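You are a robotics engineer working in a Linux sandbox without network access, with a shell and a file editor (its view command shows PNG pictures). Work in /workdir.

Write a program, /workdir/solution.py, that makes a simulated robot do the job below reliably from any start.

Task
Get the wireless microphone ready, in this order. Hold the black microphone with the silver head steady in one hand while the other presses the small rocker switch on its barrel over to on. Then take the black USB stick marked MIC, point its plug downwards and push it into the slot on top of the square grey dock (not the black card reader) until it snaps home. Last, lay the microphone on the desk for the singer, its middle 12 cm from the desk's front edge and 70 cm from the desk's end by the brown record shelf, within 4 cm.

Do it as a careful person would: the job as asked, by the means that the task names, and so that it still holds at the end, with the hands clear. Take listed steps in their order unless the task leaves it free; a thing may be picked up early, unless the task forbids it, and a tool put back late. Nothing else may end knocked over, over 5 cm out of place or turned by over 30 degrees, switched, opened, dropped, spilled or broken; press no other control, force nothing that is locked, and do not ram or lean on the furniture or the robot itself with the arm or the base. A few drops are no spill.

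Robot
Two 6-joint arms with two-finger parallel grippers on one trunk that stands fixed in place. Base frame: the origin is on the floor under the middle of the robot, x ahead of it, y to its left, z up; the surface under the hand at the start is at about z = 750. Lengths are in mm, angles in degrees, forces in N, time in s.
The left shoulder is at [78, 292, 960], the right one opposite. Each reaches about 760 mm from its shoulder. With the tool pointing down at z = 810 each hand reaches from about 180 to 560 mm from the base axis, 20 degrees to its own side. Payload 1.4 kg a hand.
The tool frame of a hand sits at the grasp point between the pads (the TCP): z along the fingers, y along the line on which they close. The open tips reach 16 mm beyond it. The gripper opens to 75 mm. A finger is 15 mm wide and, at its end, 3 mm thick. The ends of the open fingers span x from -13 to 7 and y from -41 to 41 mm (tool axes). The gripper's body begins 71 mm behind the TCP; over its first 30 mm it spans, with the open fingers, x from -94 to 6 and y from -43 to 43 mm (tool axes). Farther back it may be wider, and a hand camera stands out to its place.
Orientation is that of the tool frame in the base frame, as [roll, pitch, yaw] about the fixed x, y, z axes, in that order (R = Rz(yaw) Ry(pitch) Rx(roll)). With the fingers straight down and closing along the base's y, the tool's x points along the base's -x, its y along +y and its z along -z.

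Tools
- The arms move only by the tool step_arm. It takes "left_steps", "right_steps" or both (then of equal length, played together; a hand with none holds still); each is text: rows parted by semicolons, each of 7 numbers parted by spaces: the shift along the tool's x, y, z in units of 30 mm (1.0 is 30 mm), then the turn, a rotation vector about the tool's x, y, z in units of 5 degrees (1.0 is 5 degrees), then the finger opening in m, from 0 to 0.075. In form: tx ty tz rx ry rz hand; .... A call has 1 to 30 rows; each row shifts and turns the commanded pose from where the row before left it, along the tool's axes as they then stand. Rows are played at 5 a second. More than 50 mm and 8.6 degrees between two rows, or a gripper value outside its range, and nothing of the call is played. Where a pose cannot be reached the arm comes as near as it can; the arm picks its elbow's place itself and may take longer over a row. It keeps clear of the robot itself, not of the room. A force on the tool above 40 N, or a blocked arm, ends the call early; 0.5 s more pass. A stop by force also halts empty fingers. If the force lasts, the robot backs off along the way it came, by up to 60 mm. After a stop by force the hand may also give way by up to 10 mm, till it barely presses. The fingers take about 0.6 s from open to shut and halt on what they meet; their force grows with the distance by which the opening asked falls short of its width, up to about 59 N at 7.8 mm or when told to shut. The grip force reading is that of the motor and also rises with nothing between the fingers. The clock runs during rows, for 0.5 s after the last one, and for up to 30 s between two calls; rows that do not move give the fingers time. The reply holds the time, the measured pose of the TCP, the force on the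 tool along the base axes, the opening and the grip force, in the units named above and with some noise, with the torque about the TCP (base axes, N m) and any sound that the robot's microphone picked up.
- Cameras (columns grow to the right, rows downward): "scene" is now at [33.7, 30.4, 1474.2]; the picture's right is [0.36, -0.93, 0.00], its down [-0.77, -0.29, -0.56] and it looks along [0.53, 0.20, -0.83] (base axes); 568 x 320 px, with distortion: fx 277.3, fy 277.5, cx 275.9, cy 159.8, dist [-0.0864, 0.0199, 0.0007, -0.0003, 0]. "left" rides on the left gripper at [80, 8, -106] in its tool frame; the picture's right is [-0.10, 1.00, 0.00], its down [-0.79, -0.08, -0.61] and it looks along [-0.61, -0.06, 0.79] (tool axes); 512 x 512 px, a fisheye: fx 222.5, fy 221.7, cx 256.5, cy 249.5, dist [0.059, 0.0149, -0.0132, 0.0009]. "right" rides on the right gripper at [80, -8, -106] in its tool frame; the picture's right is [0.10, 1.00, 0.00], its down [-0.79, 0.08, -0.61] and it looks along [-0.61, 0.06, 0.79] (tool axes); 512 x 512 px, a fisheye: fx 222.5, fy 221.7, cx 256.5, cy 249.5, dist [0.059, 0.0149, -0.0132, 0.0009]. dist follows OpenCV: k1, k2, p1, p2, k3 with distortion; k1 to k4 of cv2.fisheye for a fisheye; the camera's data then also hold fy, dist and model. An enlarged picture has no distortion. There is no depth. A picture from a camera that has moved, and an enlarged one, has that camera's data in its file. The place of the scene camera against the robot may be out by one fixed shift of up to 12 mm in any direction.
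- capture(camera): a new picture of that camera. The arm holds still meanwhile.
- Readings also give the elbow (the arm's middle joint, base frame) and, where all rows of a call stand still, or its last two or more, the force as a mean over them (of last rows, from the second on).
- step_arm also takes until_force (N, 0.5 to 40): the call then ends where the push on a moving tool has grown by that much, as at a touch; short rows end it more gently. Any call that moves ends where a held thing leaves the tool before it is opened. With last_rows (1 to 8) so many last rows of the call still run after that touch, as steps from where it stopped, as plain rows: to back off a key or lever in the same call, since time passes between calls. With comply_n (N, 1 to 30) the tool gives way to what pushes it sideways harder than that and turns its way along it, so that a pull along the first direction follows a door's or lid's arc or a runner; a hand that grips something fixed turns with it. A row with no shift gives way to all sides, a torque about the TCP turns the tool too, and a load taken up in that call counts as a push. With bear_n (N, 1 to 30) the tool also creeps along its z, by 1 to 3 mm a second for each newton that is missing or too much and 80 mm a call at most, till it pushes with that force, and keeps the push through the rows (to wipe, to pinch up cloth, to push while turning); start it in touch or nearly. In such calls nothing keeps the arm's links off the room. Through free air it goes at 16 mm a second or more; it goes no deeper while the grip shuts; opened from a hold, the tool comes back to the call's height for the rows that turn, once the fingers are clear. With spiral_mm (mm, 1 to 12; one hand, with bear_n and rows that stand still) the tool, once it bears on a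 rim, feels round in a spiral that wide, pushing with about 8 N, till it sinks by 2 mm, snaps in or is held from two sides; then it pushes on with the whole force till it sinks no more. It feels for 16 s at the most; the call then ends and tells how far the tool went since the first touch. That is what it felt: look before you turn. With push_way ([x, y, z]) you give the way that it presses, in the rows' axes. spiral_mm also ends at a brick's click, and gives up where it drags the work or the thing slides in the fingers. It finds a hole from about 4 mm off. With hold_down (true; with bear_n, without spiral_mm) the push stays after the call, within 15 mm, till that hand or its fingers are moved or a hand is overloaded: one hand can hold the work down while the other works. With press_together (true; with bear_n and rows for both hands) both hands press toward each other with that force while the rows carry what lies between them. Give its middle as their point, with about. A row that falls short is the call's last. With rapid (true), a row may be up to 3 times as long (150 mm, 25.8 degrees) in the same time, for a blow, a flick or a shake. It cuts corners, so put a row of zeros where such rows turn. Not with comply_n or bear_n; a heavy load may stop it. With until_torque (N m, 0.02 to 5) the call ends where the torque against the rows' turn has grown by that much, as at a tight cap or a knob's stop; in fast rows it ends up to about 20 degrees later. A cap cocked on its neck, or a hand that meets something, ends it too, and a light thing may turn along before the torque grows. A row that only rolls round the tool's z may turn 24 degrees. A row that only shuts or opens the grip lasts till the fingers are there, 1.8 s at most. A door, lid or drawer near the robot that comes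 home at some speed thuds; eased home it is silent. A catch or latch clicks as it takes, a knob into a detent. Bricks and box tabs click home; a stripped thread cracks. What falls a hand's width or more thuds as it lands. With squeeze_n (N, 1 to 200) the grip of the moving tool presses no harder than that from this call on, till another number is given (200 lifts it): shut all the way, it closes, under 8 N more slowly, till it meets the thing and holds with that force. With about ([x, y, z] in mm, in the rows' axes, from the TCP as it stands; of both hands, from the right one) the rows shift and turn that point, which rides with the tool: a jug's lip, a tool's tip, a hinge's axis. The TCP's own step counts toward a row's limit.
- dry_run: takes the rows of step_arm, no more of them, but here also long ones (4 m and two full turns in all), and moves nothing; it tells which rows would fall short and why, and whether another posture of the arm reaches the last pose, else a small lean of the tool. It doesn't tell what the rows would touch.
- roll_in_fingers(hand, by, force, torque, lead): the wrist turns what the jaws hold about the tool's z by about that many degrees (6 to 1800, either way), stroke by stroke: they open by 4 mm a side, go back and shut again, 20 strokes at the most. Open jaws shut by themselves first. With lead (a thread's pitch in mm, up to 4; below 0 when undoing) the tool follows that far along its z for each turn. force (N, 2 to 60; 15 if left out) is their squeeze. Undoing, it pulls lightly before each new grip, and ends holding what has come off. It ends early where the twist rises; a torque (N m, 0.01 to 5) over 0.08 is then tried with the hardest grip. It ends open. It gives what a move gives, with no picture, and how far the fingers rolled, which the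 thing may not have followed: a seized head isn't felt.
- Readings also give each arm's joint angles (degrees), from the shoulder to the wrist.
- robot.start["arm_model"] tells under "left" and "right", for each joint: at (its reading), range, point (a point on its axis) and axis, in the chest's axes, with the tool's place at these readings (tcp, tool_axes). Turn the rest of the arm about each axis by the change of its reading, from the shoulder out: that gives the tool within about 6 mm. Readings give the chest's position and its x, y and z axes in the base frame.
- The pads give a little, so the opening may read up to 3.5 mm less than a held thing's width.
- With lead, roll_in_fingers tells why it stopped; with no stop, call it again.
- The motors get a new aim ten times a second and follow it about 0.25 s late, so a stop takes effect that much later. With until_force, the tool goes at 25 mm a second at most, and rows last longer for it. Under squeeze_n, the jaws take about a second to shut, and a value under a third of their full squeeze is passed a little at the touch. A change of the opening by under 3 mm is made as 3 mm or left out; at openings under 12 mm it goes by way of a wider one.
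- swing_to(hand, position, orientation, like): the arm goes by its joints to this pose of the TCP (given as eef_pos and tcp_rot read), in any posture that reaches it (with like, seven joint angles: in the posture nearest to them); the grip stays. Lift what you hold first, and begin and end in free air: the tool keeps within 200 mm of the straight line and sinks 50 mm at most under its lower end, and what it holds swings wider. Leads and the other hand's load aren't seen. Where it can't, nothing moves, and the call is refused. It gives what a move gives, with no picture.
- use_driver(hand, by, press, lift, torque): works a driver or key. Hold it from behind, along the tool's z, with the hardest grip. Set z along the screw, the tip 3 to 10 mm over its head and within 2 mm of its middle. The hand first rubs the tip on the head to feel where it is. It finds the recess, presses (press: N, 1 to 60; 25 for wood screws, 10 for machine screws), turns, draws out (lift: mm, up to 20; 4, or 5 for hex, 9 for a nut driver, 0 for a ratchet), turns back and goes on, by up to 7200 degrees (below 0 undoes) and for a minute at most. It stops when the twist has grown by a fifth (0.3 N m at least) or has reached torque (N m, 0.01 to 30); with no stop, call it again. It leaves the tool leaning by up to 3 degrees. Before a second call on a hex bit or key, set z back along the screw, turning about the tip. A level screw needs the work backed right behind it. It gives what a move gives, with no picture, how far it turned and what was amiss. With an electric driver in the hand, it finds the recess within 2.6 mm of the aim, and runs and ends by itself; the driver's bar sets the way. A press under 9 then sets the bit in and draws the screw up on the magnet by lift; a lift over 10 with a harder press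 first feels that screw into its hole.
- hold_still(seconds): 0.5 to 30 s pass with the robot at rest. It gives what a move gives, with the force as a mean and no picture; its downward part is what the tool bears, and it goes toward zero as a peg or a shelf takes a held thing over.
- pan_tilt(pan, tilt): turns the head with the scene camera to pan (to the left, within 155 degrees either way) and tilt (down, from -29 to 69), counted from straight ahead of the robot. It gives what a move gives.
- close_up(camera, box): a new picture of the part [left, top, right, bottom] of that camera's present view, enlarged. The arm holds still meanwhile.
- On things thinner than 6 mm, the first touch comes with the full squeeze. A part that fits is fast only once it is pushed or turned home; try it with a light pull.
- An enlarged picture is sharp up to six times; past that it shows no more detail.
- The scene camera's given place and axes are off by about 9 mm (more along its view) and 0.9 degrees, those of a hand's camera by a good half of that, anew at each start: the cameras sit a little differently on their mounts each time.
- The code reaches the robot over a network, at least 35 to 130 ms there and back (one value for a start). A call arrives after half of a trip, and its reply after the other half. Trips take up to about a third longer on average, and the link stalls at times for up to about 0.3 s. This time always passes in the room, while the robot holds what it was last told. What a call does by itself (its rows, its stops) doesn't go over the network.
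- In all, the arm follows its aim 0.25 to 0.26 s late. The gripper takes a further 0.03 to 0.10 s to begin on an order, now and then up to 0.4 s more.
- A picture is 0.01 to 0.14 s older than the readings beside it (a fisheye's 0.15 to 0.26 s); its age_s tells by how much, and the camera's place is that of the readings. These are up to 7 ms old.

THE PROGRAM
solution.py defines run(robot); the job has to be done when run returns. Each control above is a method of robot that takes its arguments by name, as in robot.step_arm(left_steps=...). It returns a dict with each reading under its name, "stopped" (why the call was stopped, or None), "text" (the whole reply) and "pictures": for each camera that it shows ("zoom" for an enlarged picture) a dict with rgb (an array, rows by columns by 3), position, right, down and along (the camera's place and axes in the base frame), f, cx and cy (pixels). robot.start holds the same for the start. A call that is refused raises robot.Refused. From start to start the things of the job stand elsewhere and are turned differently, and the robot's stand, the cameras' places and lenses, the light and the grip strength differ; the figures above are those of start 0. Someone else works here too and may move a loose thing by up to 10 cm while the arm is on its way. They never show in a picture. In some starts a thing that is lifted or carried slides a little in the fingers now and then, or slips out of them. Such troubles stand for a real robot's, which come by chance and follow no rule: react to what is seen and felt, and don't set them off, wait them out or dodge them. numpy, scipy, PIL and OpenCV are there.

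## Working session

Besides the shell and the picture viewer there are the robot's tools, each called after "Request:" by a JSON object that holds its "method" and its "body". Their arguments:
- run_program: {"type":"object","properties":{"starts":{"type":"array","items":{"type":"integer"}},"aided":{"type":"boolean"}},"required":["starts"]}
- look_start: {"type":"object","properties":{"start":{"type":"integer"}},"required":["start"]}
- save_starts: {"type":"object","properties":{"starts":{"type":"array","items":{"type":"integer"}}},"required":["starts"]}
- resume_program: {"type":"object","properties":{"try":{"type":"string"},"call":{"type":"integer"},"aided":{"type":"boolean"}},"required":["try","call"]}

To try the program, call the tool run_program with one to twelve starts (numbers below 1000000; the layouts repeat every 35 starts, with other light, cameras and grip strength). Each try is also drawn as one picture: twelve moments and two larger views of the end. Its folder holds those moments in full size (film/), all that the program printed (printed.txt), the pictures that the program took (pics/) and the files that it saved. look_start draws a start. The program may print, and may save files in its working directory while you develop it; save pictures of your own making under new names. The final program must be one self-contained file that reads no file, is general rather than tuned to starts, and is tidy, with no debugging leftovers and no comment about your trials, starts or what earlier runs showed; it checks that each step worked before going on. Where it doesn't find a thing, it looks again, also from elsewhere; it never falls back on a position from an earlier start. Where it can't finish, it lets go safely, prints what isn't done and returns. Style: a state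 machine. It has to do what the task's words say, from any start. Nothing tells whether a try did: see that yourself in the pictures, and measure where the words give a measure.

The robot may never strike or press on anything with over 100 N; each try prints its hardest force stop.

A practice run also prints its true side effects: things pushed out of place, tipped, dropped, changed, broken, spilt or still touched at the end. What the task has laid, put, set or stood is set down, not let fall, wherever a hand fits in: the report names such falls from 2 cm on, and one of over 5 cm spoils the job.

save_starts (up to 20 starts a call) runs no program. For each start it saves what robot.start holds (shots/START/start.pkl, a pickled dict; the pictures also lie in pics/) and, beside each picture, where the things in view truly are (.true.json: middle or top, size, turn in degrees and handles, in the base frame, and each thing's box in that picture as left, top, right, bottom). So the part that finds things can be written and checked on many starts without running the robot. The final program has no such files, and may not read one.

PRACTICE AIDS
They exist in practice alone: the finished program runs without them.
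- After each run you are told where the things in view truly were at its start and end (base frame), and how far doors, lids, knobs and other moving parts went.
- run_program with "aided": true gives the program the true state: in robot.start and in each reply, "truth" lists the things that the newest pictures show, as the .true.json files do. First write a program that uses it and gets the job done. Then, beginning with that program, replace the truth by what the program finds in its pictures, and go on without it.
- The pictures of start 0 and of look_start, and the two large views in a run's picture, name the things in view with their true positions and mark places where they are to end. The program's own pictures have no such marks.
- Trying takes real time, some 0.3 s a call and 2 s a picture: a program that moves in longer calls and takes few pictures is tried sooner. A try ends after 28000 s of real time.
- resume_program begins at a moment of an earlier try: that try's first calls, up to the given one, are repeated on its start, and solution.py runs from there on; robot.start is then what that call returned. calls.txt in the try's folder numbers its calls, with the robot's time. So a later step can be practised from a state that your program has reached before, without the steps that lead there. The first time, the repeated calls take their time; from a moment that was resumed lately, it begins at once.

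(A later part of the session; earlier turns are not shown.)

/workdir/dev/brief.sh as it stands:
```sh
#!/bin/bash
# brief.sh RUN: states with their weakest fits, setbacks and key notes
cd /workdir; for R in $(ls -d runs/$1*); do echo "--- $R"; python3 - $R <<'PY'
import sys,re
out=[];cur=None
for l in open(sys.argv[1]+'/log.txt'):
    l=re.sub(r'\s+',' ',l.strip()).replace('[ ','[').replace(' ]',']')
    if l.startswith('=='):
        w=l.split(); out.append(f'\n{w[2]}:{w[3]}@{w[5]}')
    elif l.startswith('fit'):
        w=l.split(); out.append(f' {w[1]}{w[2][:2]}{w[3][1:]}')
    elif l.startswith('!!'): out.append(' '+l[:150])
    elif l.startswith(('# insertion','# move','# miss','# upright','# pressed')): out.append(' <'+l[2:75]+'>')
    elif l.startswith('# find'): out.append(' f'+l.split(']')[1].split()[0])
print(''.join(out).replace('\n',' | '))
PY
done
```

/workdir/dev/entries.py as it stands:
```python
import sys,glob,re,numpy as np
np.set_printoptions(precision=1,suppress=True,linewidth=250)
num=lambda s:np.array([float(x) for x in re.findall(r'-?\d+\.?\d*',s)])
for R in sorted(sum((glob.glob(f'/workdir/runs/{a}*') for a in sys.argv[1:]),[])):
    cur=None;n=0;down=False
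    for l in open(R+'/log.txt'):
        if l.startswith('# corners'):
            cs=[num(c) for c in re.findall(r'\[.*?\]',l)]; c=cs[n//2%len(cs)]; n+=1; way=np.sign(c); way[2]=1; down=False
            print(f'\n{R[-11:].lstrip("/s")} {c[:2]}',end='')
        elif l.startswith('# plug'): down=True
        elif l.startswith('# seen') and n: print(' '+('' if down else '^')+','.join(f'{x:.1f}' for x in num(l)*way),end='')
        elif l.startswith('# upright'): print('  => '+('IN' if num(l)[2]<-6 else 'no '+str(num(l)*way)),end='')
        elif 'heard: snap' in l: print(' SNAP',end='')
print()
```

Request:
{"method": "run_program", "body": {"starts": [6,11,14,15,16,18,19,20], "aided": true}}

```text
start 6: the program ran to its end; ended at 447 s after 252 calls; force stops 0; side effects: none; picture: runs/062_start6/film.png
truly, at the start (base frame, mm): wireless microphone middle [487.0, 137.0, 772.0], turned -135.0 degrees; microphone switch middle [481.0, 159.0, 787.0], turned to -10.0 degrees (shut -10.0, open 10.0); usb dock middle [523.0, -62.0, 764.0], turned -132.0 degrees; pitch wheel middle [347.0, -368.0, 790.0], turned to -0.0 degrees (shut -40.0, open 40.0); octave down button middle [390.0, -409.0, 807.0], slid to -0.0 (shut 0.0, open 2.0); modulation wheel middle [326.0, -389.0, 790.0], turned to -0.0 degrees (shut 0.0, open 80.0); octave up button middle [369.0, -431.0, 807.0], slid to -0.0 (shut 0.0, open 2.0); volume slider middle [303.0, -412.0, 813.0], slid to 22.0 (shut 0.0, open 44.0); midi keyboard power switch middle [347.0, -454.0, 808.0], turned to 10.0 degrees (shut -10.0, open 10.0); usb stick middle [526.0, -316.0, 754.0], turned -73.0 degrees; usb stick middle [510.0, -204.0, 754.0], turned -65.0 degrees; first octave c key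 middle [287.0, -442.0, 799.0], turned to -0.0 degrees (shut 0.0, open 3.0); usb stick middle [546.0, -270.0, 754.0], turned -35.0 degrees; usb stick middle [550.0, -224.0, 754.0], turned -57.0 degrees; first octave c sharp key middle [302.0, -473.0, 804.0], turned to -0.0 degrees (shut 0.0, open 3.0); first octave d key middle [270.0, -462.0, 799.0], turned to -0.0 degrees (shut 0.0, open 3.0)
truly, at the end (base frame, mm): wireless microphone middle [343.0, -43.0, 772.0], turned -136.0 degrees; microphone switch middle [338.0, -20.0, 787.0], turned to 10.0 degrees (shut -10.0, open 10.0); usb dock middle [517.0, -58.0, 764.0], turned -133.0 degrees; first octave f sharp key middle [253.0, -524.0, 804.0], turned to -0.0 degrees (shut 0.0, open 3.0); first octave g sharp key middle [234.0, -544.0, 804.0], turned to -0.0 degrees (shut 0.0, open 3.0); first octave g key middle [220.0, -512.0, 799.0], turned to -0.0 degrees (shut 0.0, open 3.0); first octave f key middle [236.0, -493.0, 799.0], turned to -0.0 degrees (shut 0.0, open 3.0); first octave a key middle [202.0, -531.0, 799.0], turned to -0.0 degrees (shut 0.0, open 3.0); first octave a sharp key middle [215.0, -564.0, 804.0], turned to -0.0 degrees (shut 0.0, open 3.0); first octave e key middle [251.0, -480.0, 799.0], turned to -0.0 degrees (shut 0.0, open 3.0); first octave d sharp key middle [282.0, -494.0, 804.0], turned to -0.0 degrees (shut 0.0, open 3.0); first octave b key middle [183.0, -548.0, 799.0], turned to -0.0 degrees (shut 0.0, open 3.0); first octave d key middle [270.0, -462.0, 799.0], turned to -0.0 degrees (shut 0.0, open 3.0); second octave c key middle [171.0, -563.0, 799.0], turned to -0.0 degrees (shut 0.0, open 3.0); first octave c sharp key middle [302.0, -473.0, 804.0], turned to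 -0.0 degrees (shut 0.0, open 3.0); second octave c sharp key middle [186.0, -594.0, 804.0], turned to -0.0 degrees (shut 0.0, open 3.0)
truly, parts that move: microphone switch turns from -10 (shut) to 10 (open) degrees: -10 at the start, -10 to 10 on the way, 10 at the end; pitch wheel turns from -40 (shut) to 40 (open) degrees: -0 at the start, -0 to -0 on the way, -0 at the end; octave down button slides from 0 (shut) to 2 (open) mm: -0 at the start, -0 to -0 on the way, -0 at the end; modulation wheel turns from 0 (shut) to 80 (open) degrees: -0 at the start, -0 to -0 on the way, -0 at the end; octave up button slides from 0 (shut) to 2 (open) mm: -0 at the start, -0 to -0 on the way, -0 at the end; volume slider slides from 0 (shut) to 44 (open) mm: 22 at the start, 22 to 22 on the way, 22 at the end; midi keyboard power switch turns from -10 (shut) to 10 (open) degrees: 10 at the start, 10 to 10 on the way, 10 at the end; first octave c key turns from 0 (shut) to 3 (open) degrees: -0 at the start, -0 to -0 on the way, -0 at the end
take_mic: the left hand does not see the microphone where it should be
take_mic: the left hand does not see the microphone where it should be
done: switch the microphone on
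done: plug the MIC stick into the dock
done: lay the microphone at the singer's place

start 11: the program ran to its end; ended at 442 s after 226 calls; force stops 0; side effects: none; picture: runs/062_start11/film.png
truly, at the start (base frame, mm): wireless microphone middle [487.0, 137.0, 772.0], turned -135.0 degrees; microphone switch middle [481.0, 159.0, 787.0], turned to -10.0 degrees (shut -10.0, open 10.0); usb dock middle [522.0, -14.0, 780.0], turned -130.0 degrees; pitch wheel middle [347.0, -368.0, 790.0], turned to -0.0 degrees (shut -40.0, open 40.0); octave down button middle [390.0, -409.0, 807.0], slid to -0.0 (shut 0.0, open 2.0); modulation wheel middle [326.0, -389.0, 790.0], turned to -0.0 degrees (shut 0.0, open 80.0); octave up button middle [369.0, -431.0, 807.0], slid to -0.0 (shut 0.0, open 2.0); volume slider middle [303.0, -412.0, 813.0], slid to 22.0 (shut 0.0, open 44.0); midi keyboard power switch middle [347.0, -454.0, 808.0], turned to 10.0 degrees (shut -10.0, open 10.0); usb stick middle [526.0, -316.0, 754.0], turned -73.0 degrees; usb stick middle [510.0, -204.0, 754.0], turned -65.0 degrees; first octave c key middle [287.0, -442.0, 799.0], turned to -0.0 degrees (shut 0.0, open 3.0); usb stick middle [546.0, -270.0, 754.0], turned -35.0 degrees; usb stick middle [550.0, -224.0, 754.0], turned -57.0 degrees; first octave c sharp key middle [302.0, -473.0, 804.0], turned to -0.0 degrees (shut 0.0, open 3.0); first octave d key middle [270.0, -462.0, 799.0], turned to -0.0 degrees (shut 0.0, open 3.0)
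truly, at the end (base frame, mm): wireless microphone middle [494.0, 150.0, 772.0], turned -136.0 degrees; usb dock middle [526.0, -19.0, 781.0], turned -127.0 degrees; first octave f sharp key middle [253.0, -524.0, 804.0], turned to -0.0 degrees (shut 0.0, open 3.0); first octave f key middle [236.0, -493.0, 799.0], turned to -0.0 degrees (shut 0.0, open 3.0); first octave g sharp key middle [234.0, -544.0, 804.0], turned to -0.0 degrees (shut 0.0, open 3.0); first octave d sharp key middle [282.0, -494.0, 804.0], turned to -0.0 degrees (shut 0.0, open 3.0); first octave g key middle [220.0, -512.0, 799.0], turned to -0.0 degrees (shut 0.0, open 3.0); first octave e key middle [251.0, -480.0, 799.0], turned to -0.0 degrees (shut 0.0, open 3.0); first octave a key middle [202.0, -531.0, 799.0], turned to -0.0 degrees (shut 0.0, open 3.0); first octave d key middle [270.0, -462.0, 799.0], turned to -0.0 degrees (shut 0.0, open 3.0); first octave a sharp key middle [215.0, -564.0, 804.0], turned to -0.0 degrees (shut 0.0, open 3.0); first octave c sharp key middle [302.0, -473.0, 804.0], turned to -0.0 degrees (shut 0.0, open 3.0); first octave b key middle [183.0, -548.0, 799.0], turned to -0.0 degrees (shut 0.0, open 3.0); first octave c key middle [287.0, -442.0, 799.0], turned to -0.0 degrees (shut 0.0, open 3.0); volume slider middle [303.0, -412.0, 813.0], slid to 22.0 (shut 0.0, open 44.0); second octave c key middle [171.0, -563.0, 799.0], turned to -0.0 degrees (shut 0.0, open 3.0)
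truly, parts that move: microphone switch turns from -10 (shut) to 10 (open) degrees: -10 at the start, -10 to 10 on the way, 10 at the end; pitch wheel turns from -40 (shut) to 40 (open) degrees: -0 at the start, -0 to -0 on the way, -0 at the end; octave down button slides from 0 (shut) to 2 (open) mm: -0 at the start, -0 to -0 on the way, -0 at the end; modulation wheel turns from 0 (shut) to 80 (open) degrees: -0 at the start, -0 to -0 on the way, -0 at the end; octave up button slides from 0 (shut) to 2 (open) mm: -0 at the start, -0 to -0 on the way, -0 at the end; volume slider slides from 0 (shut) to 44 (open) mm: 22 at the start, 22 to 22 on the way, 22 at the end; midi keyboard power switch turns from -10 (shut) to 10 (open) degrees: 10 at the start, 10 to 10 on the way, 10 at the end; first octave c key turns from 0 (shut) to 3 (open) degrees: -0 at the start, -0 to -0 on the way, -0 at the end
enter_slot: the right hand does not see the dock where it should be
survey: the dock is not in sight
survey: the dock is not in sight
survey: the dock is not in sight
survey: the dock is not in sight
survey: the dock is not in sight
done: switch the microphone on
NOT done: plug the MIC stick into the dock
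NOT done: lay the microphone at the singer's place

start 14: the program ran to its end; ended at 402 s after 233 calls; force stops 0; side effects: none; picture: runs/062_start14/film.png
truly, at the start (base frame, mm): wireless microphone middle [487.0, 66.0, 772.0], turned -135.0 degrees; microphone switch middle [481.0, 89.0, 787.0], turned to -10.0 degrees (shut -10.0, open 10.0); usb dock middle [554.0, -121.0, 764.0], turned -4.0 degrees; pitch wheel middle [347.0, -438.0, 790.0], turned to -0.0 degrees (shut -40.0, open 40.0); usb stick middle [510.0, -275.0, 754.0], turned -65.0 degrees; octave down button middle [390.0, -480.0, 807.0], slid to -0.0 (shut 0.0, open 2.0); modulation wheel middle [326.0, -460.0, 790.0], turned to -0.0 degrees (shut 0.0, open 80.0); usb stick middle [550.0, -295.0, 754.0], turned -57.0 degrees; usb stick middle [526.0, -386.0, 754.0], turned -73.0 degrees; usb stick middle [546.0, -341.0, 754.0], turned -35.0 degrees; octave up button middle [369.0, -502.0, 807.0], slid to -0.0 (shut 0.0, open 2.0); volume slider middle [303.0, -482.0, 813.0], slid to 22.0 (shut 0.0, open 44.0); midi keyboard power switch middle [347.0, -525.0, 808.0], turned to 10.0 degrees (shut -10.0, open 10.0); first octave c key middle [287.0, -513.0, 799.0], turned to -0.0 degrees (shut 0.0, open 3.0); first octave c sharp key middle [302.0, -544.0, 804.0], turned to -0.0 degrees (shut 0.0, open 3.0); first octave d key middle [270.0, -532.0, 799.0], turned to -0.0 degrees (shut 0.0, open 3.0)
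truly, at the end (base frame, mm): wireless microphone middle [323.0, -129.0, 772.0], turned -134.0 degrees; microphone switch middle [317.0, -107.0, 787.0], turned to 10.0 degrees (shut -10.0, open 10.0); usb dock middle [553.0, -120.0, 764.0], turned -5.0 degrees; volume slider middle [303.0, -482.0, 813.0], slid to 22.0 (shut 0.0, open 44.0); first octave d key middle [270.0, -532.0, 799.0], turned to -0.0 degrees (shut 0.0, open 3.0); first octave e key middle [251.0, -550.0, 799.0], turned to -0.0 degrees (shut 0.0, open 3.0); first octave c key middle [287.0, -513.0, 799.0], turned to -0.0 degrees (shut 0.0, open 3.0); first octave f key middle [236.0, -563.0, 799.0], turned to -0.0 degrees (shut 0.0, open 3.0); first octave d sharp key middle [282.0, -564.0, 804.0], turned to -0.0 degrees (shut 0.0, open 3.0); first octave c sharp key middle [302.0, -544.0, 804.0], turned to -0.0 degrees (shut 0.0, open 3.0); first octave g key middle [220.0, -583.0, 799.0], turned to -0.0 degrees (shut 0.0, open 3.0); first octave f sharp key middle [253.0, -595.0, 804.0], turned to -0.0 degrees (shut 0.0, open 3.0); midi keyboard power switch middle [347.0, -525.0, 808.0], turned to 10.0 degrees (shut -10.0, open 10.0); first octave g sharp key middle [234.0, -615.0, 804.0], turned to -0.0 degrees (shut 0.0, open 3.0); first octave a key middle [202.0, -601.0, 799.0], turned to -0.0 degrees (shut 0.0, open 3.0); modulation wheel middle [326.0, -460.0, 790.0], turned to -0.0 degrees (shut 0.0, open 80.0)
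truly, parts that move: microphone switch turns from -10 (shut) to 10 (open) degrees: -10 at the start, -10 to 10 on the way, 10 at the end; pitch wheel turns from -40 (shut) to 40 (open) degrees: -0 at the start, -0 to -0 on the way, -0 at the end; octave down button slides from 0 (shut) to 2 (open) mm: -0 at the start, -0 to -0 on the way, -0 at the end; modulation wheel turns from 0 (shut) to 80 (open) degrees: -0 at the start, -0 to -0 on the way, -0 at the end; octave up button slides from 0 (shut) to 2 (open) mm: -0 at the start, -0 to -0 on the way, -0 at the end; volume slider slides from 0 (shut) to 44 (open) mm: 22 at the start, 22 to 22 on the way, 22 at the end; midi keyboard power switch turns from -10 (shut) to 10 (open) degrees: 10 at the start, 10 to 10 on the way, 10 at the end; first octave c key turns from 0 (shut) to 3 (open) degrees: -0 at the start, -0 to -0 on the way, -0 at the end
done: switch the microphone on
done: plug the MIC stick into the dock
done: lay the microphone at the singer's place

start 15: the program ran to its end; ended at 313 s after 194 calls; force stops 0; side effects: none; picture: runs/062_start15/film.png
truly, at the start (base frame, mm): wireless microphone middle [522.0, 101.0, 772.0], turned -135.0 degrees; usb dock middle [604.0, -103.0, 766.0], turned 90.0 degrees; microphone receiver middle [410.0, -14.0, 754.0], turned -135.0 degrees; pitch wheel middle [382.0, -403.0, 790.0], turned to -0.0 degrees (shut -40.0, open 40.0); modulation wheel middle [361.0, -425.0, 790.0], turned to -0.0 degrees (shut 0.0, open 80.0); volume slider middle [338.0, -447.0, 813.0], slid to 22.0 (shut 0.0, open 44.0); usb stick middle [545.0, -240.0, 754.0], turned -65.0 degrees; octave down button middle [425.0, -445.0, 807.0],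 slid to -0.0 (shut 0.0, open 2.0); first octave c key middle [322.0, -477.0, 799.0], turned to -0.0 degrees (shut 0.0, open 3.0); octave up button middle [405.0, -466.0, 807.0], slid to -0.0 (shut 0.0, open 2.0)
truly, at the end (base frame, mm): wireless microphone middle [374.0, -71.0, 772.0], turned -136.0 degrees; microphone switch middle [369.0, -48.0, 787.0], turned to 10.0 degrees (shut -10.0, open 10.0); usb dock middle [607.0, -104.0, 766.0], turned 87.0 degrees; first octave f key middle [272.0, -528.0, 799.0], turned to -0.0 degrees (shut 0.0, open 3.0); first octave g key middle [255.0, -547.0, 799.0], turned to -0.0 degrees (shut 0.0, open 3.0); first octave e key middle [286.0, -515.0, 799.0], turned to -0.0 degrees (shut 0.0, open 3.0); first octave a key middle [237.0, -566.0, 799.0], turned to -0.0 degrees (shut 0.0, open 3.0); first octave f sharp key middle [289.0, -559.0, 804.0], turned to -0.0 degrees (shut 0.0, open 3.0); first octave d key middle [305.0, -497.0, 799.0], turned to -0.0 degrees (shut 0.0, open 3.0); first octave g sharp key middle [270.0, -579.0, 804.0], turned to -0.0 degrees (shut 0.0, open 3.0); first octave d sharp key middle [318.0, -529.0, 804.0], turned to -0.0 degrees (shut 0.0, open 3.0); first octave b key middle [219.0, -584.0, 799.0], turned to -0.0 degrees (shut 0.0, open 3.0); volume slider middle [338.0, -447.0, 813.0], slid to 22.0 (shut 0.0, open 44.0); first octave a sharp key middle [251.0, -599.0, 804.0], turned to -0.0 degrees (shut 0.0, open 3.0); first octave c key middle [322.0, -477.0, 799.0], turned to -0.0 degrees (shut 0.0, open 3.0); first octave c sharp key middle [338.0, -508.0, 804.0], turned to -0.0 degrees (shut 0.0, open 3.0)
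truly, parts that move: pitch wheel turns from -40 (shut) to 40 (open) degrees: -0 at the start, -0 to -0 on the way, -0 at the end; modulation wheel turns from 0 (shut) to 80 (open) degrees: -0 at the start, -0 to -0 on the way, -0 at the end; volume slider slides from 0 (shut) to 44 (open) mm: 22 at the start, 22 to 22 on the way, 22 at the end; octave down button slides from 0 (shut) to 2 (open) mm: -0 at the start, -0 to -0 on the way, -0 at the end; first octave c key turns from 0 (shut) to 3 (open) degrees: -0 at the start, -0 to -0 on the way, -0 at the end; octave up button slides from 0 (shut) to 2 (open) mm: -0 at the start, -0 to -0 on the way, -0 at the end; first octave f key turns from 0 (shut) to 3 (open) degrees: -0 at the start, -0 to -0 on the way, -0 at the end; first octave g key turns from 0 (shut) to 3 (open) degrees: -0 at the start, -0 to -0 on the way, -0 at the end
done: switch the microphone on
done: plug the MIC stick into the dock
done: lay the microphone at the singer's place

start 16: the program ran to its end; ended at 391 s after 224 calls; force stops 0; side effects: none; picture: runs/062_start16/film.png
truly, at the start (base frame, mm): wireless microphone middle [557.0, 137.0, 772.0], turned -135.0 degrees; microphone switch middle [552.0, 159.0, 787.0], turned to -10.0 degrees (shut -10.0, open 10.0); usb dock middle [620.0, -54.0, 764.0], turned -90.0 degrees; pitch wheel middle [417.0, -368.0, 790.0], turned to -0.0 degrees (shut -40.0, open 40.0); modulation wheel middle [396.0, -389.0, 790.0], turned to -0.0 degrees (shut 0.0, open 80.0); volume slider middle [374.0, -412.0, 813.0], slid to 22.0 (shut 0.0, open 44.0); octave down button middle [461.0, -409.0, 807.0], slid to -0.0 (shut 0.0, open 2.0); octave up button middle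 [440.0, -431.0, 807.0], slid to -0.0 (shut 0.0, open 2.0); first octave c key middle [358.0, -442.0, 799.0], turned to -0.0 degrees (shut 0.0, open 3.0); midi keyboard power switch middle [418.0, -454.0, 808.0], turned to 10.0 degrees (shut -10.0, open 10.0); first octave d key middle [341.0, -462.0, 799.0], turned to -0.0 degrees (shut 0.0, open 3.0); first octave c sharp key middle [373.0, -473.0, 804.0], turned to -0.0 degrees (shut 0.0, open 3.0); first octave e key middle [322.0, -480.0, 799.0], turned to -0.0 degrees (shut 0.0, open 3.0); first octave d sharp key middle [353.0, -494.0, 804.0], turned to -0.0 degrees (shut 0.0, open 3.0); first octave f key middle [307.0, -493.0, 799.0], turned to -0.0 degrees (shut 0.0, open 3.0); usb stick middle [597.0, -316.0, 754.0], turned -73.0 degrees
truly, at the end (base frame, mm): wireless microphone middle [417.0, -37.0, 772.0], turned -138.0 degrees; microphone switch middle [412.0, -14.0, 787.0], turned to 10.0 degrees (shut -10.0, open 10.0); usb dock middle [619.0, -58.0, 764.0], turned -88.0 degrees; desk front top [173.0, -315.0, 750.0], turned -135.0 degrees; first octave b key middle [254.0, -548.0, 799.0], turned to -0.0 degrees (shut 0.0, open 3.0); first octave a key middle [273.0, -531.0, 799.0], turned to -0.0 degrees (shut 0.0, open 3.0); second octave c key middle [242.0, -563.0, 799.0], turned to -0.0 degrees (shut 0.0, open 3.0); first octave g key middle [291.0, -512.0, 799.0], turned to -0.0 degrees (shut 0.0, open 3.0); first octave a sharp key middle [286.0, -564.0, 804.0], turned to -0.0 degrees (shut 0.0, open 3.0); first octave g sharp key middle [305.0, -544.0, 804.0], turned to -0.0 degrees (shut 0.0, open 3.0); first octave f key middle [307.0, -493.0, 799.0], turned to -0.0 degrees (shut 0.0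, open 3.0); second octave d key middle [224.0, -583.0, 799.0], turned to -0.0 degrees (shut 0.0, open 3.0); second octave c sharp key middle [257.0, -594.0, 804.0], turned to -0.0 degrees (shut 0.0, open 3.0); first octave f sharp key middle [324.0, -524.0, 804.0], turned to -0.0 degrees (shut 0.0, open 3.0); first octave e key middle [322.0, -480.0, 799.0], turned to -0.0 degrees (shut 0.0, open 3.0); second octave e key middle [205.0, -601.0, 799.0], turned to -0.0 degrees (shut 0.0, open 3.0)
truly, parts that move: microphone switch turns from -10 (shut) to 10 (open) degrees: -10 at the start, -10 to 10 on the way, 10 at the end; pitch wheel turns from -40 (shut) to 40 (open) degrees: -0 at the start, -0 to -0 on the way, -0 at the end; modulation wheel turns from 0 (shut) to 80 (open) degrees: -0 at the start, -0 to -0 on the way, -0 at the end; volume slider slides from 0 (shut) to 44 (open) mm: 22 at the start, 22 to 22 on the way, 22 at the end; octave down button slides from 0 (shut) to 2 (open) mm: -0 at the start, -0 to -0 on the way, -0 at the end; octave up button slides from 0 (shut) to 2 (open) mm: -0 at the start, -0 to -0 on the way, -0 at the end; first octave c key turns from 0 (shut) to 3 (open) degrees: -0 at the start, -0 to -0 on the way, -0 at the end; midi keyboard power switch turns from -10 (shut) to 10 (open) degrees: 10 at the start, 10 to 10 on the way, 10 at the end
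done: switch the microphone on
done: plug the MIC stick into the dock
done: lay the microphone at the singer's place

start 18: the program ran to its end; ended at 373 s after 206 calls; force stops 0; side effects: none; picture: runs/062_start18/film.png
truly, at the start (base frame, mm): wireless microphone middle [557.0, 137.0, 772.0], turned -135.0 degrees; microphone switch middle [552.0, 159.0, 787.0], turned to -10.0 degrees (shut -10.0, open 10.0); usb dock middle [605.0, -49.0, 764.0], turned -61.0 degrees; desk front top [173.0, -315.0, 750.0], turned -135.0 degrees; pitch wheel middle [417.0, -368.0, 790.0], turned to -0.0 degrees (shut -40.0, open 40.0); modulation wheel middle [396.0, -389.0, 790.0], turned to -0.0 degrees (shut 0.0, open 80.0); volume slider middle [374.0, -412.0, 813.0], slid to 22.0 (shut 0.0, open 44.0); octave down button middle [461.0, -409.0, 807.0], slid to -0.0 (shut 0.0, open 2.0); octave up button middle [440.0, -431.0, 807.0], slid to -0.0 (shut 0.0, open 2.0); first octave c key middle [358.0, -442.0, 799.0], turned to -0.0 degrees (shut 0.0, open 3.0); midi keyboard power switch middle [418.0, -454.0, 808.0], turned to 10.0 degrees (shut -10.0, open 10.0); first octave d key middle [341.0, -462.0, 799.0], turned to -0.0 degrees (shut 0.0, open 3.0); first octave c sharp key middle [373.0, -473.0, 804.0], turned to -0.0 degrees (shut 0.0, open 3.0); first octave e key middle [322.0, -480.0, 799.0], turned to -0.0 degrees (shut 0.0, open 3.0); first octave d sharp key middle [353.0, -494.0, 804.0], turned to -0.0 degrees (shut 0.0, open 3.0); first octave f key middle [307.0, -493.0, 799.0], turned to -0.0 degrees (shut 0.0, open 3.0)
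truly, at the end (base frame, mm): wireless microphone middle [409.0, -34.0, 772.0], turned -134.0 degrees; microphone switch middle [403.0, -11.0, 787.0], turned to 10.0 degrees (shut -10.0, open 10.0); usb dock middle [609.0, -50.0, 764.0], turned -59.0 degrees; desk front top [173.0, -315.0, 750.0], turned -135.0 degrees; first octave a key middle [273.0, -531.0, 799.0], turned to -0.0 degrees (shut 0.0, open 3.0); first octave b key middle [254.0, -548.0, 799.0], turned to -0.0 degrees (shut 0.0, open 3.0); first octave g key middle [291.0, -512.0, 799.0], turned to -0.0 degrees (shut 0.0, open 3.0); second octave c key middle [242.0, -563.0, 799.0], turned to -0.0 degrees (shut 0.0, open 3.0); first octave a sharp key middle [286.0, -564.0, 804.0], turned to -0.0 degrees (shut 0.0, open 3.0); first octave g sharp key middle [305.0, -544.0, 804.0], turned to -0.0 degrees (shut 0.0, open 3.0); first octave f key middle [307.0, -493.0, 799.0], turned to -0.0 degrees (shut 0.0, open 3.0); second octave d key middle [224.0, -583.0, 799.0], turned to -0.0 degrees (shut 0.0, open 3.0); first octave f sharp key middle [324.0, -524.0, 804.0], turned to -0.0 degrees (shut 0.0, open 3.0); second octave c sharp key middle [257.0, -594.0, 804.0], turned to -0.0 degrees (shut 0.0, open 3.0); first octave e key middle [322.0, -480.0, 799.0], turned to -0.0 degrees (shut 0.0, open 3.0); second octave e key middle [205.0, -601.0, 799.0], turned to -0.0 degrees (shut 0.0, open 3.0)
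truly, parts that move: microphone switch turns from -10 (shut) to 10 (open) degrees: -10 at the start, -10 to 10 on the way, 10 at the end; pitch wheel turns from -40 (shut) to 40 (open) degrees: -0 at the start, -0 to -0 on the way, -0 at the end; modulation wheel turns from 0 (shut) to 80 (open) degrees: -0 at the start, -0 to -0 on the way, -0 at the end; volume slider slides from 0 (shut) to 44 (open) mm: 22 at the start, 22 to 22 on the way, 22 at the end; octave down button slides from 0 (shut) to 2 (open) mm: -0 at the start, -0 to -0 on the way, -0 at the end; octave up button slides from 0 (shut) to 2 (open) mm: -0 at the start, -0 to -0 on the way, -0 at the end; first octave c key turns from 0 (shut) to 3 (open) degrees: -0 at the start, -0 to -0 on the way, -0 at the end; midi keyboard power switch turns from -10 (shut) to 10 (open) degrees: 10 at the start, 10 to 10 on the way, 10 at the end
done: switch the microphone on
done: plug the MIC stick into the dock
done: lay the microphone at the singer's place

start 19: the program ran to its end; ended at 327 s after 192 calls; force stops 0; side effects: none; picture: runs/062_start19/film.png
truly, at the start (base frame, mm): wireless microphone middle [522.0, 172.0, 772.0], turned -135.0 degrees; microphone switch middle [516.0, 195.0, 787.0], turned to -10.0 degrees (shut -10.0, open 10.0); usb dock middle [574.0, -12.0, 766.0], turned 177.0 degrees; pitch wheel middle [382.0, -332.0, 790.0], turned to -0.0 degrees (shut -40.0, open 40.0); octave down button middle [425.0, -374.0, 807.0], slid to -0.0 (shut 0.0, open 2.0); modulation wheel middle [361.0, -354.0, 790.0], turned to -0.0 degrees (shut 0.0, open 80.0); volume slider middle [338.0, -376.0, 813.0], slid to 22.0 (shut 0.0, open 44.0); octave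 up button middle [405.0, -396.0, 807.0], slid to -0.0 (shut 0.0, open 2.0); midi keyboard power switch middle [382.0, -419.0, 808.0], turned to 10.0 degrees (shut -10.0, open 10.0); first octave c key middle [322.0, -407.0, 799.0], turned to -0.0 degrees (shut 0.0, open 3.0); first octave c sharp key middle [338.0, -438.0, 804.0], turned to -0.0 degrees (shut 0.0, open 3.0); first octave d key middle [305.0, -426.0, 799.0], turned to -0.0 degrees (shut 0.0, open 3.0); first octave d sharp key middle [318.0, -458.0, 804.0], turned to -0.0 degrees (shut 0.0, open 3.0); first octave e key middle [286.0, -444.0, 799.0], turned to -0.0 degrees (shut 0.0, open 3.0); usb stick middle [561.0, -280.0, 754.0], turned -73.0 degrees; first octave f key middle [272.0, -457.0, 799.0], turned to -0.0 degrees (shut 0.0, open 3.0)
truly, at the end (base frame, mm): wireless microphone middle [380.0, -7.0, 772.0], turned -137.0 degrees; microphone switch middle [376.0, 16.0, 787.0], turned to 10.0 degrees (shut -10.0, open 10.0); usb dock middle [571.0, -17.0, 766.0], turned 180.0 degrees; first octave a sharp key middle [251.0, -528.0, 804.0], turned to -0.0 degrees (shut 0.0, open 3.0); first octave g sharp key middle [270.0, -508.0, 804.0], turned to -0.0 degrees (shut 0.0, open 3.0); first octave b key middle [219.0, -513.0, 799.0], turned to -0.0 degrees (shut 0.0, open 3.0); first octave a key middle [237.0, -495.0, 799.0], turned to -0.0 degrees (shut 0.0, open 3.0); second octave c sharp key middle [222.0, -559.0, 804.0], turned to -0.0 degrees (shut 0.0, open 3.0); second octave c key middle [206.0, -528.0, 799.0], turned to -0.0 degrees (shut 0.0, open 3.0); first octave g key middle [255.0, -477.0, 799.0], turned to -0.0 degrees (shut 0.0, open 3.0); first octave f sharp key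 middle [289.0, -489.0, 804.0], turned to -0.0 degrees (shut 0.0, open 3.0); second octave d key middle [189.0, -548.0, 799.0], turned to -0.0 degrees (shut 0.0, open 3.0); second octave d sharp key middle [202.0, -579.0, 804.0], turned to -0.0 degrees (shut 0.0, open 3.0); first octave f key middle [272.0, -457.0, 799.0], turned to -0.0 degrees (shut 0.0, open 3.0); second octave e key middle [170.0, -566.0, 799.0], turned to -0.0 degrees (shut 0.0, open 3.0); first octave e key middle [286.0, -444.0, 799.0], turned to -0.0 degrees (shut 0.0, open 3.0)
truly, parts that move: microphone switch turns from -10 (shut) to 10 (open) degrees: -10 at the start, -10 to 10 on the way, 10 at the end; pitch wheel turns from -40 (shut) to 40 (open) degrees: -0 at the start, -0 to -0 on the way, -0 at the end; octave down button slides from 0 (shut) to 2 (open) mm: -0 at the start, -0 to -0 on the way, -0 at the end; modulation wheel turns from 0 (shut) to 80 (open) degrees: -0 at the start, -0 to -0 on the way, -0 at the end; volume slider slides from 0 (shut) to 44 (open) mm: 22 at the start, 22 to 22 on the way, 22 at the end; octave up button slides from 0 (shut) to 2 (open) mm: -0 at the start, -0 to -0 on the way, -0 at the end; midi keyboard power switch turns from -10 (shut) to 10 (open) degrees: 10 at the start, 10 to 10 on the way, 10 at the end; first octave c key turns from 0 (shut) to 3 (open) degrees: -0 at the start, -0 to -0 on the way, -0 at the end
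done: switch the microphone on
done: plug the MIC stick into the dock
done: lay the microphone at the singer's place

start 20: the program ran to its end; ended at 463 s after 260 calls; force stops 0; side effects: none; picture: runs/062_start20/film.png
truly, at the start (base frame, mm): wireless microphone middle [522.0, 30.0, 772.0], turned -135.0 degrees; usb dock middle [570.0, -195.0, 766.0], turned 29.0 degrees; microphone receiver middle [410.0, -85.0, 754.0], turned -135.0 degrees; reader cord middle [555.0, -125.0, 758.0]; pitch wheel middle [382.0, -474.0, 790.0], turned to -0.0 degrees (shut -40.0, open 40.0); usb stick middle [545.0, -310.0, 754.0], turned -65.0 degrees
truly, at the end (base frame, mm): wireless microphone middle [354.0, -164.0, 772.0], turned -137.0 degrees; microphone switch middle [349.0, -141.0, 787.0], turned to 10.0 degrees (shut -10.0, open 10.0); usb dock middle [580.0, -196.0, 766.0], turned 32.0 degrees; desk front top [138.0, -421.0, 750.0], turned -135.0 degrees; volume slider middle [338.0, -518.0, 813.0], slid to 22.0 (shut 0.0, open 44.0); first octave d key middle [305.0, -568.0, 799.0], turned to -0.0 degrees (shut 0.0, open 3.0); first octave c key middle [322.0, -548.0, 799.0], turned to -0.0 degrees (shut 0.0, open 3.0); first octave e key middle [286.0, -586.0, 799.0], turned to -0.0 degrees (shut 0.0, open 3.0); first octave f key middle [272.0, -599.0, 799.0], turned to -0.0 degrees (shut 0.0, open 3.0); first octave g key middle [255.0, -618.0, 799.0], turned to -0.0 degrees (shut 0.0, open 3.0); first octave c sharp key middle [338.0, -579.0, 804.0], turned to -0.0 degrees (shut 0.0, open 3.0); first octave d sharp key middle [318.0, -600.0, 804.0], turned to -0.0 degrees (shut 0.0, open 3.0); first octave f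 sharp key middle [289.0, -630.0, 804.0], turned to -0.0 degrees (shut 0.0, open 3.0); first octave a key middle [237.0, -637.0, 799.0], turned to -0.0 degrees (shut 0.0, open 3.0); modulation wheel middle [361.0, -495.0, 790.0], turned to -0.0 degrees (shut 0.0, open 80.0); first octave g sharp key middle [270.0, -650.0, 804.0], turned to -0.0 degrees (shut 0.0, open 3.0)
truly, parts that move: pitch wheel turns from -40 (shut) to 40 (open) degrees: -0 at the start, -0 to -0 on the way, -0 at the end; volume slider slides from 0 (shut) to 44 (open) mm: 22 at the start, 22 to 22 on the way, 22 at the end; first octave d key turns from 0 (shut) to 3 (open) degrees: -0 at the start, -0 to -0 on the way, -0 at the end; first octave e key turns from 0 (shut) to 3 (open) degrees: -0 at the start, -0 to -0 on the way, -0 at the end; first octave c key turns from 0 (shut) to 3 (open) degrees: -0 at the start, -0 to -0 on the way, -0 at the end; first octave f key turns from 0 (shut) to 3 (open) degrees: -0 at the start, -0 to -0 on the way, -0 at the end; first octave g key turns from 0 (shut) to 3 (open) degrees: -0 at the start, -0 to -0 on the way, -0 at the end; first octave d sharp key turns from 0 (shut) to 3 (open) degrees: -0 at the start, -0 to -0 on the way, -0 at the end
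done: switch the microphone on
done: plug the MIC stick into the dock
done: lay the microphone at the singer's place
```

```bash
cd /workdir; cp -r src src_ctx10a; dev/brief.sh 062_start11 | cut -c1-2000;  dev/brief.sh 062_start6 | cut -c1-500; sed -n '/aim_stick/,$p' runs/062_start11/log.txt | grep -v "^[0-9]" | cut -c1-140 | head -40; cd dev; python3 entries.py 062
```

```text
--- runs/062_start11
 | 0:clear_hands@0 | 1:survey@7 f0.56 f0.94 f0.97 f0.0 f0.51 f0.51 f0.55 f0.92 | 2:gauge_cameras@18 0ot.00 1ot.00 | 3:take_mic@30 2mi.98 3mi.77 | 4:offer_mic@42 4mi.89 5mi.90 6of.87 7on.39 | 5:press_switch@50 8mi.91 9of.74 10on.38 11mi.94 12of.71 13on.52 <pressed (2.0, 1.9) true [406.0, 65.0, 794.0] tilt 86 roll 6 yaw -73 sw [3> 14mi.92 15of.55 16on.84 | 6:return_mic@72 | 7:survey@88 f0.0 f0.93 f0.98 f0.0 f0.53 f0.52 f0.55 f0.92 | 8:take_stick@99 <insertion 20.0 180 30 room 16.716624259355463> 17st.95 18st.97 | 9:hand_over@114 19st.97 20ot.73 21ot.41 22ot.38 23ot.63 24ot.43 25ot.50 26ot.53 27ot.79 | 10:aim_stick@142 28st.98 29do.98 30do.80 31st.97 | 11:enter_slot@153 32st.83 33do.70 34do.67 35do.69 36do.62 37do.72 38do.30 39do.40 !! enter_slot: the right hand does not see the dock where it should be | 12:recover@170 | 13:survey@172 f0.43 f0.61 f0.42 f0.49 f0.39 !! survey: the dock is not in sight | 14:recover@180 | 15:survey@182 f0.56 f0.46 f0.42 f0.5 f0.43 !! survey: the dock is not in sight | 16:recover@190 | 17:survey@192 f0.52 f0.37 f0.35 f0.38 f0.41 !! survey: the dock is not in sight | 18:recover@200 | 19:survey@202 f0.39 f0.61 f0.45 f0.47 f0.43 !! survey: the dock is not in sight | 20:recover@210 | 21:survey@212 f0.45 f0.53 f0.43 f0.43 f0.44 !! survey: the dock is not in sight | 22:give_up@220
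--- runs/062_start6
 | 0:clear_hands@0 | 1:survey@3 f0.0 f0.84 f0.99 f0.0 f0.52 f0.61 f0.52 f0.52 f0.0 f0.92 | 2:gauge_cameras@16 0ot.00 1ot.00 | 3:take_mic@24 2mi.96 3mi.71 | 4:offer_mic@36 4mi.89 5mi.88 6of.94 7on.50 | 5:press_switch@44 8mi.89 9of.83 10on.46 11mi.85 12of.92 13on.37 <pressed (0.7, 0.2) true [406.0, 43.0, 805.0] tilt 79 roll 7 yaw -83 sw [4> 14mi.88 15of.58 16on.86 | 6:return_mic@61 | 7:survey@72 f0.62 f0.85 f0.99 f0.0 f0.52 f0.6 f0.54 f0.52 f0.0 f0.92 | 8:take_stick@85 <insertion 17.87268482275127
== snap 10 aim_stick call 142 t 251.6
   fit 28 stick 0.98 [-1.   0.9  1.5] [-0.6  0.2 -0.1]
   T receiver [505, -10, 854] yaw -128.0 tilt 16
   fit 29 dock 0.98 [-12.9   0.2  13. ] [ 0.6 -4.8 -1.4]
   T receiver [499, -11, 834] yaw -129.0 tilt 20
   fit 30 dock 0.80 [-3.7  1.6  2.7] [-0.4 -0.8  0. ]
   fit 31 stick 0.97 [ 0.3 -0.3 -0.2] [-0.  -0.3 -0. ]
== snap 11 enter_slot call 153 t 266.9
# corners [1. 1. 0.] [ 1. -1.  0.]
   fit 32 stick 0.83 [-0.1  0.3 -0.4] [0.6 0.6 0.5]
   fit 33 dock 0.70 [ 0.  -2.9 -1.1] [ 0.4  0.9 -0.5]
# seen [-5.5 -5.6  9.9]
   T receiver [502, -14, 824] yaw -126.0 tilt 25
   fit 34 dock 0.67 [-0.2 -0.3 -0.8] [-0.2  0.1 -0.2]
# seen [-2.2 -5.5  6.8]
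# plug [-2.4 -4.8 -0.3] [-14.1  13.8   0.1] [18.2 -7.5 -6.4]
   fit 35 dock 0.69 [-0.6 -0.4 -0.6] [-0.1  0.2 -0.1]
# seen [-3.2 -4.4 -0.1]
   T receiver [508, -17, 818] yaw -126.0 tilt 25
# plug [-3.2 -0.4 -0.4] [-13.9  14.7   0.1] [18.6 -7.2 -6. ]
   fit 36 dock 0.62 [ 2.6 -1.9  1.2] [ 1.8  0.3 -0.2]
   fit 37 dock 0.72 [ 3.2 -2.6  0.4] [ 3.6 -0.4  1.5]
# seen [-2.8 -3.8 -0.3]
   T dock [526, -19, 781] yaw -127.0 tilt 24
   T receiver [509, -25, 818] yaw -127.0 tilt 26
# plug [ 2.3  1.6 -1.3] [-14.3  14.1  -0.1] [15.8 -4.  -7.2]
   fit 38 dock 0.30 [-0.2 -5.   3.4] [-0.   0.3  0.3]
   fit 39 dock 0.40 [ 3.4 -4.9  0.5] [ 3.9 -0.1 -2.8]
!! enter_slot: the right hand does not see the dock where it should be
== snap 12 recover call 170 t 286.8
   T receiver [510, -25, 847] yaw -127.0 tilt 26
   T receiver [278, -336, 832] yaw -100.0 tilt 20
== snap 13 survey call 172 t 297.1
# find dock [ 415. -439.  750.] 0.43 (array([ 355.7, -444.2,  788.8]), -109, -4)
# find dock [565.  92. 750.] 0.61 (array([540.3,  95.2, 794.2]), -2, -13)
# find dock [ 424. -478.  750.] 0.42 (array([ 363.7, -469.4,  783.3]), -96, 0)
# find dock [ 331. -451.  750.] 0.49 (array([ 353.9, -467. ,  791.3]), -19, -17)
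# find dock [ 463. -463.  750.] 0.39 (array([ 498.2, -476.4,  795.7]), -23, 21)
!! survey: the dock is not in sight
== snap 14 recover call 180 t 299.5

062_start11 [1. 1.] ^-5.5,-5.6,9.9 ^-2.2,-5.5,6.8 -3.2,-4.4,-0.1 -2.8,-3.8,-0.3
062_start14 [1. 1.] ^-2.6,-4.7,6.3 ^-3.5,-4.7,3.2 -2.1,-2.6,1.6 -1.6,-2.0,2.0 -0.0,-0.8,1.5 -0.4,-0.2,-0.6  => IN 0.4,-0.2,-9.6 SNAP
062_start15 [ 1. -1.] ^-4.5,-1.2,9.3 -3.2,-1.1,1.8 -0.6,-0.0,-0.4  => IN SNAP
062_start16 [1. 1.] ^-5.2,-2.5,10.4 -4.8,-3.9,2.2 -2.1,-1.2,1.7 0.4,0.2,1.6 -0.5,-0.7,-2.1  => IN -0.3,0.3,-10.2 SNAP
062_start18 [1. 1.] ^-3.0,-1.8,7.4 -3.4,-1.8,2.0 -1.7,-0.2,0.1 -0.9,0.0,-0.2  => IN -0.2,0.0,-9.7 SNAP
062_start19 [-1.  1.] ^-7.5,-4.3,8.8 ^-6.2,-2.2,7.2 -4.1,-2.5,2.1 -4.3,-2.3,2.1 -1.9,0.4,0.5 -0.7,-0.2,-1.4  => IN SNAP
062_start20 [ 1. -1.] ^-4.7,-3.3,9.3 -3.0,-3.6,2.4 -0.1,-1.7,1.4 -0.4,-0.8,1.3 -1.1,0.4,-1.7  => IN SNAP
062_start6 [-1. -1.] ^-3.3,-2.9,10.2 -5.0,-2.9,1.4 -4.8,-2.4,1.7 -4.7,-2.4,1.4 -3.3,-1.3,1.4 -0.6,0.5,-0.6  => no [-3.2  1.4  0.1]
062_start6 [-1. -1.] ^-1.9,-1.9,10.4 ^-2.7,-1.2,5.2 -2.7,-1.3,1.2 -2.9,-1.2,0.9 -2.5,-0.8,1.0 -2.2,-0.1,0.7 0.1,0.8,-2.6  => IN 0.6,0.3,-10.3 SNAP
```

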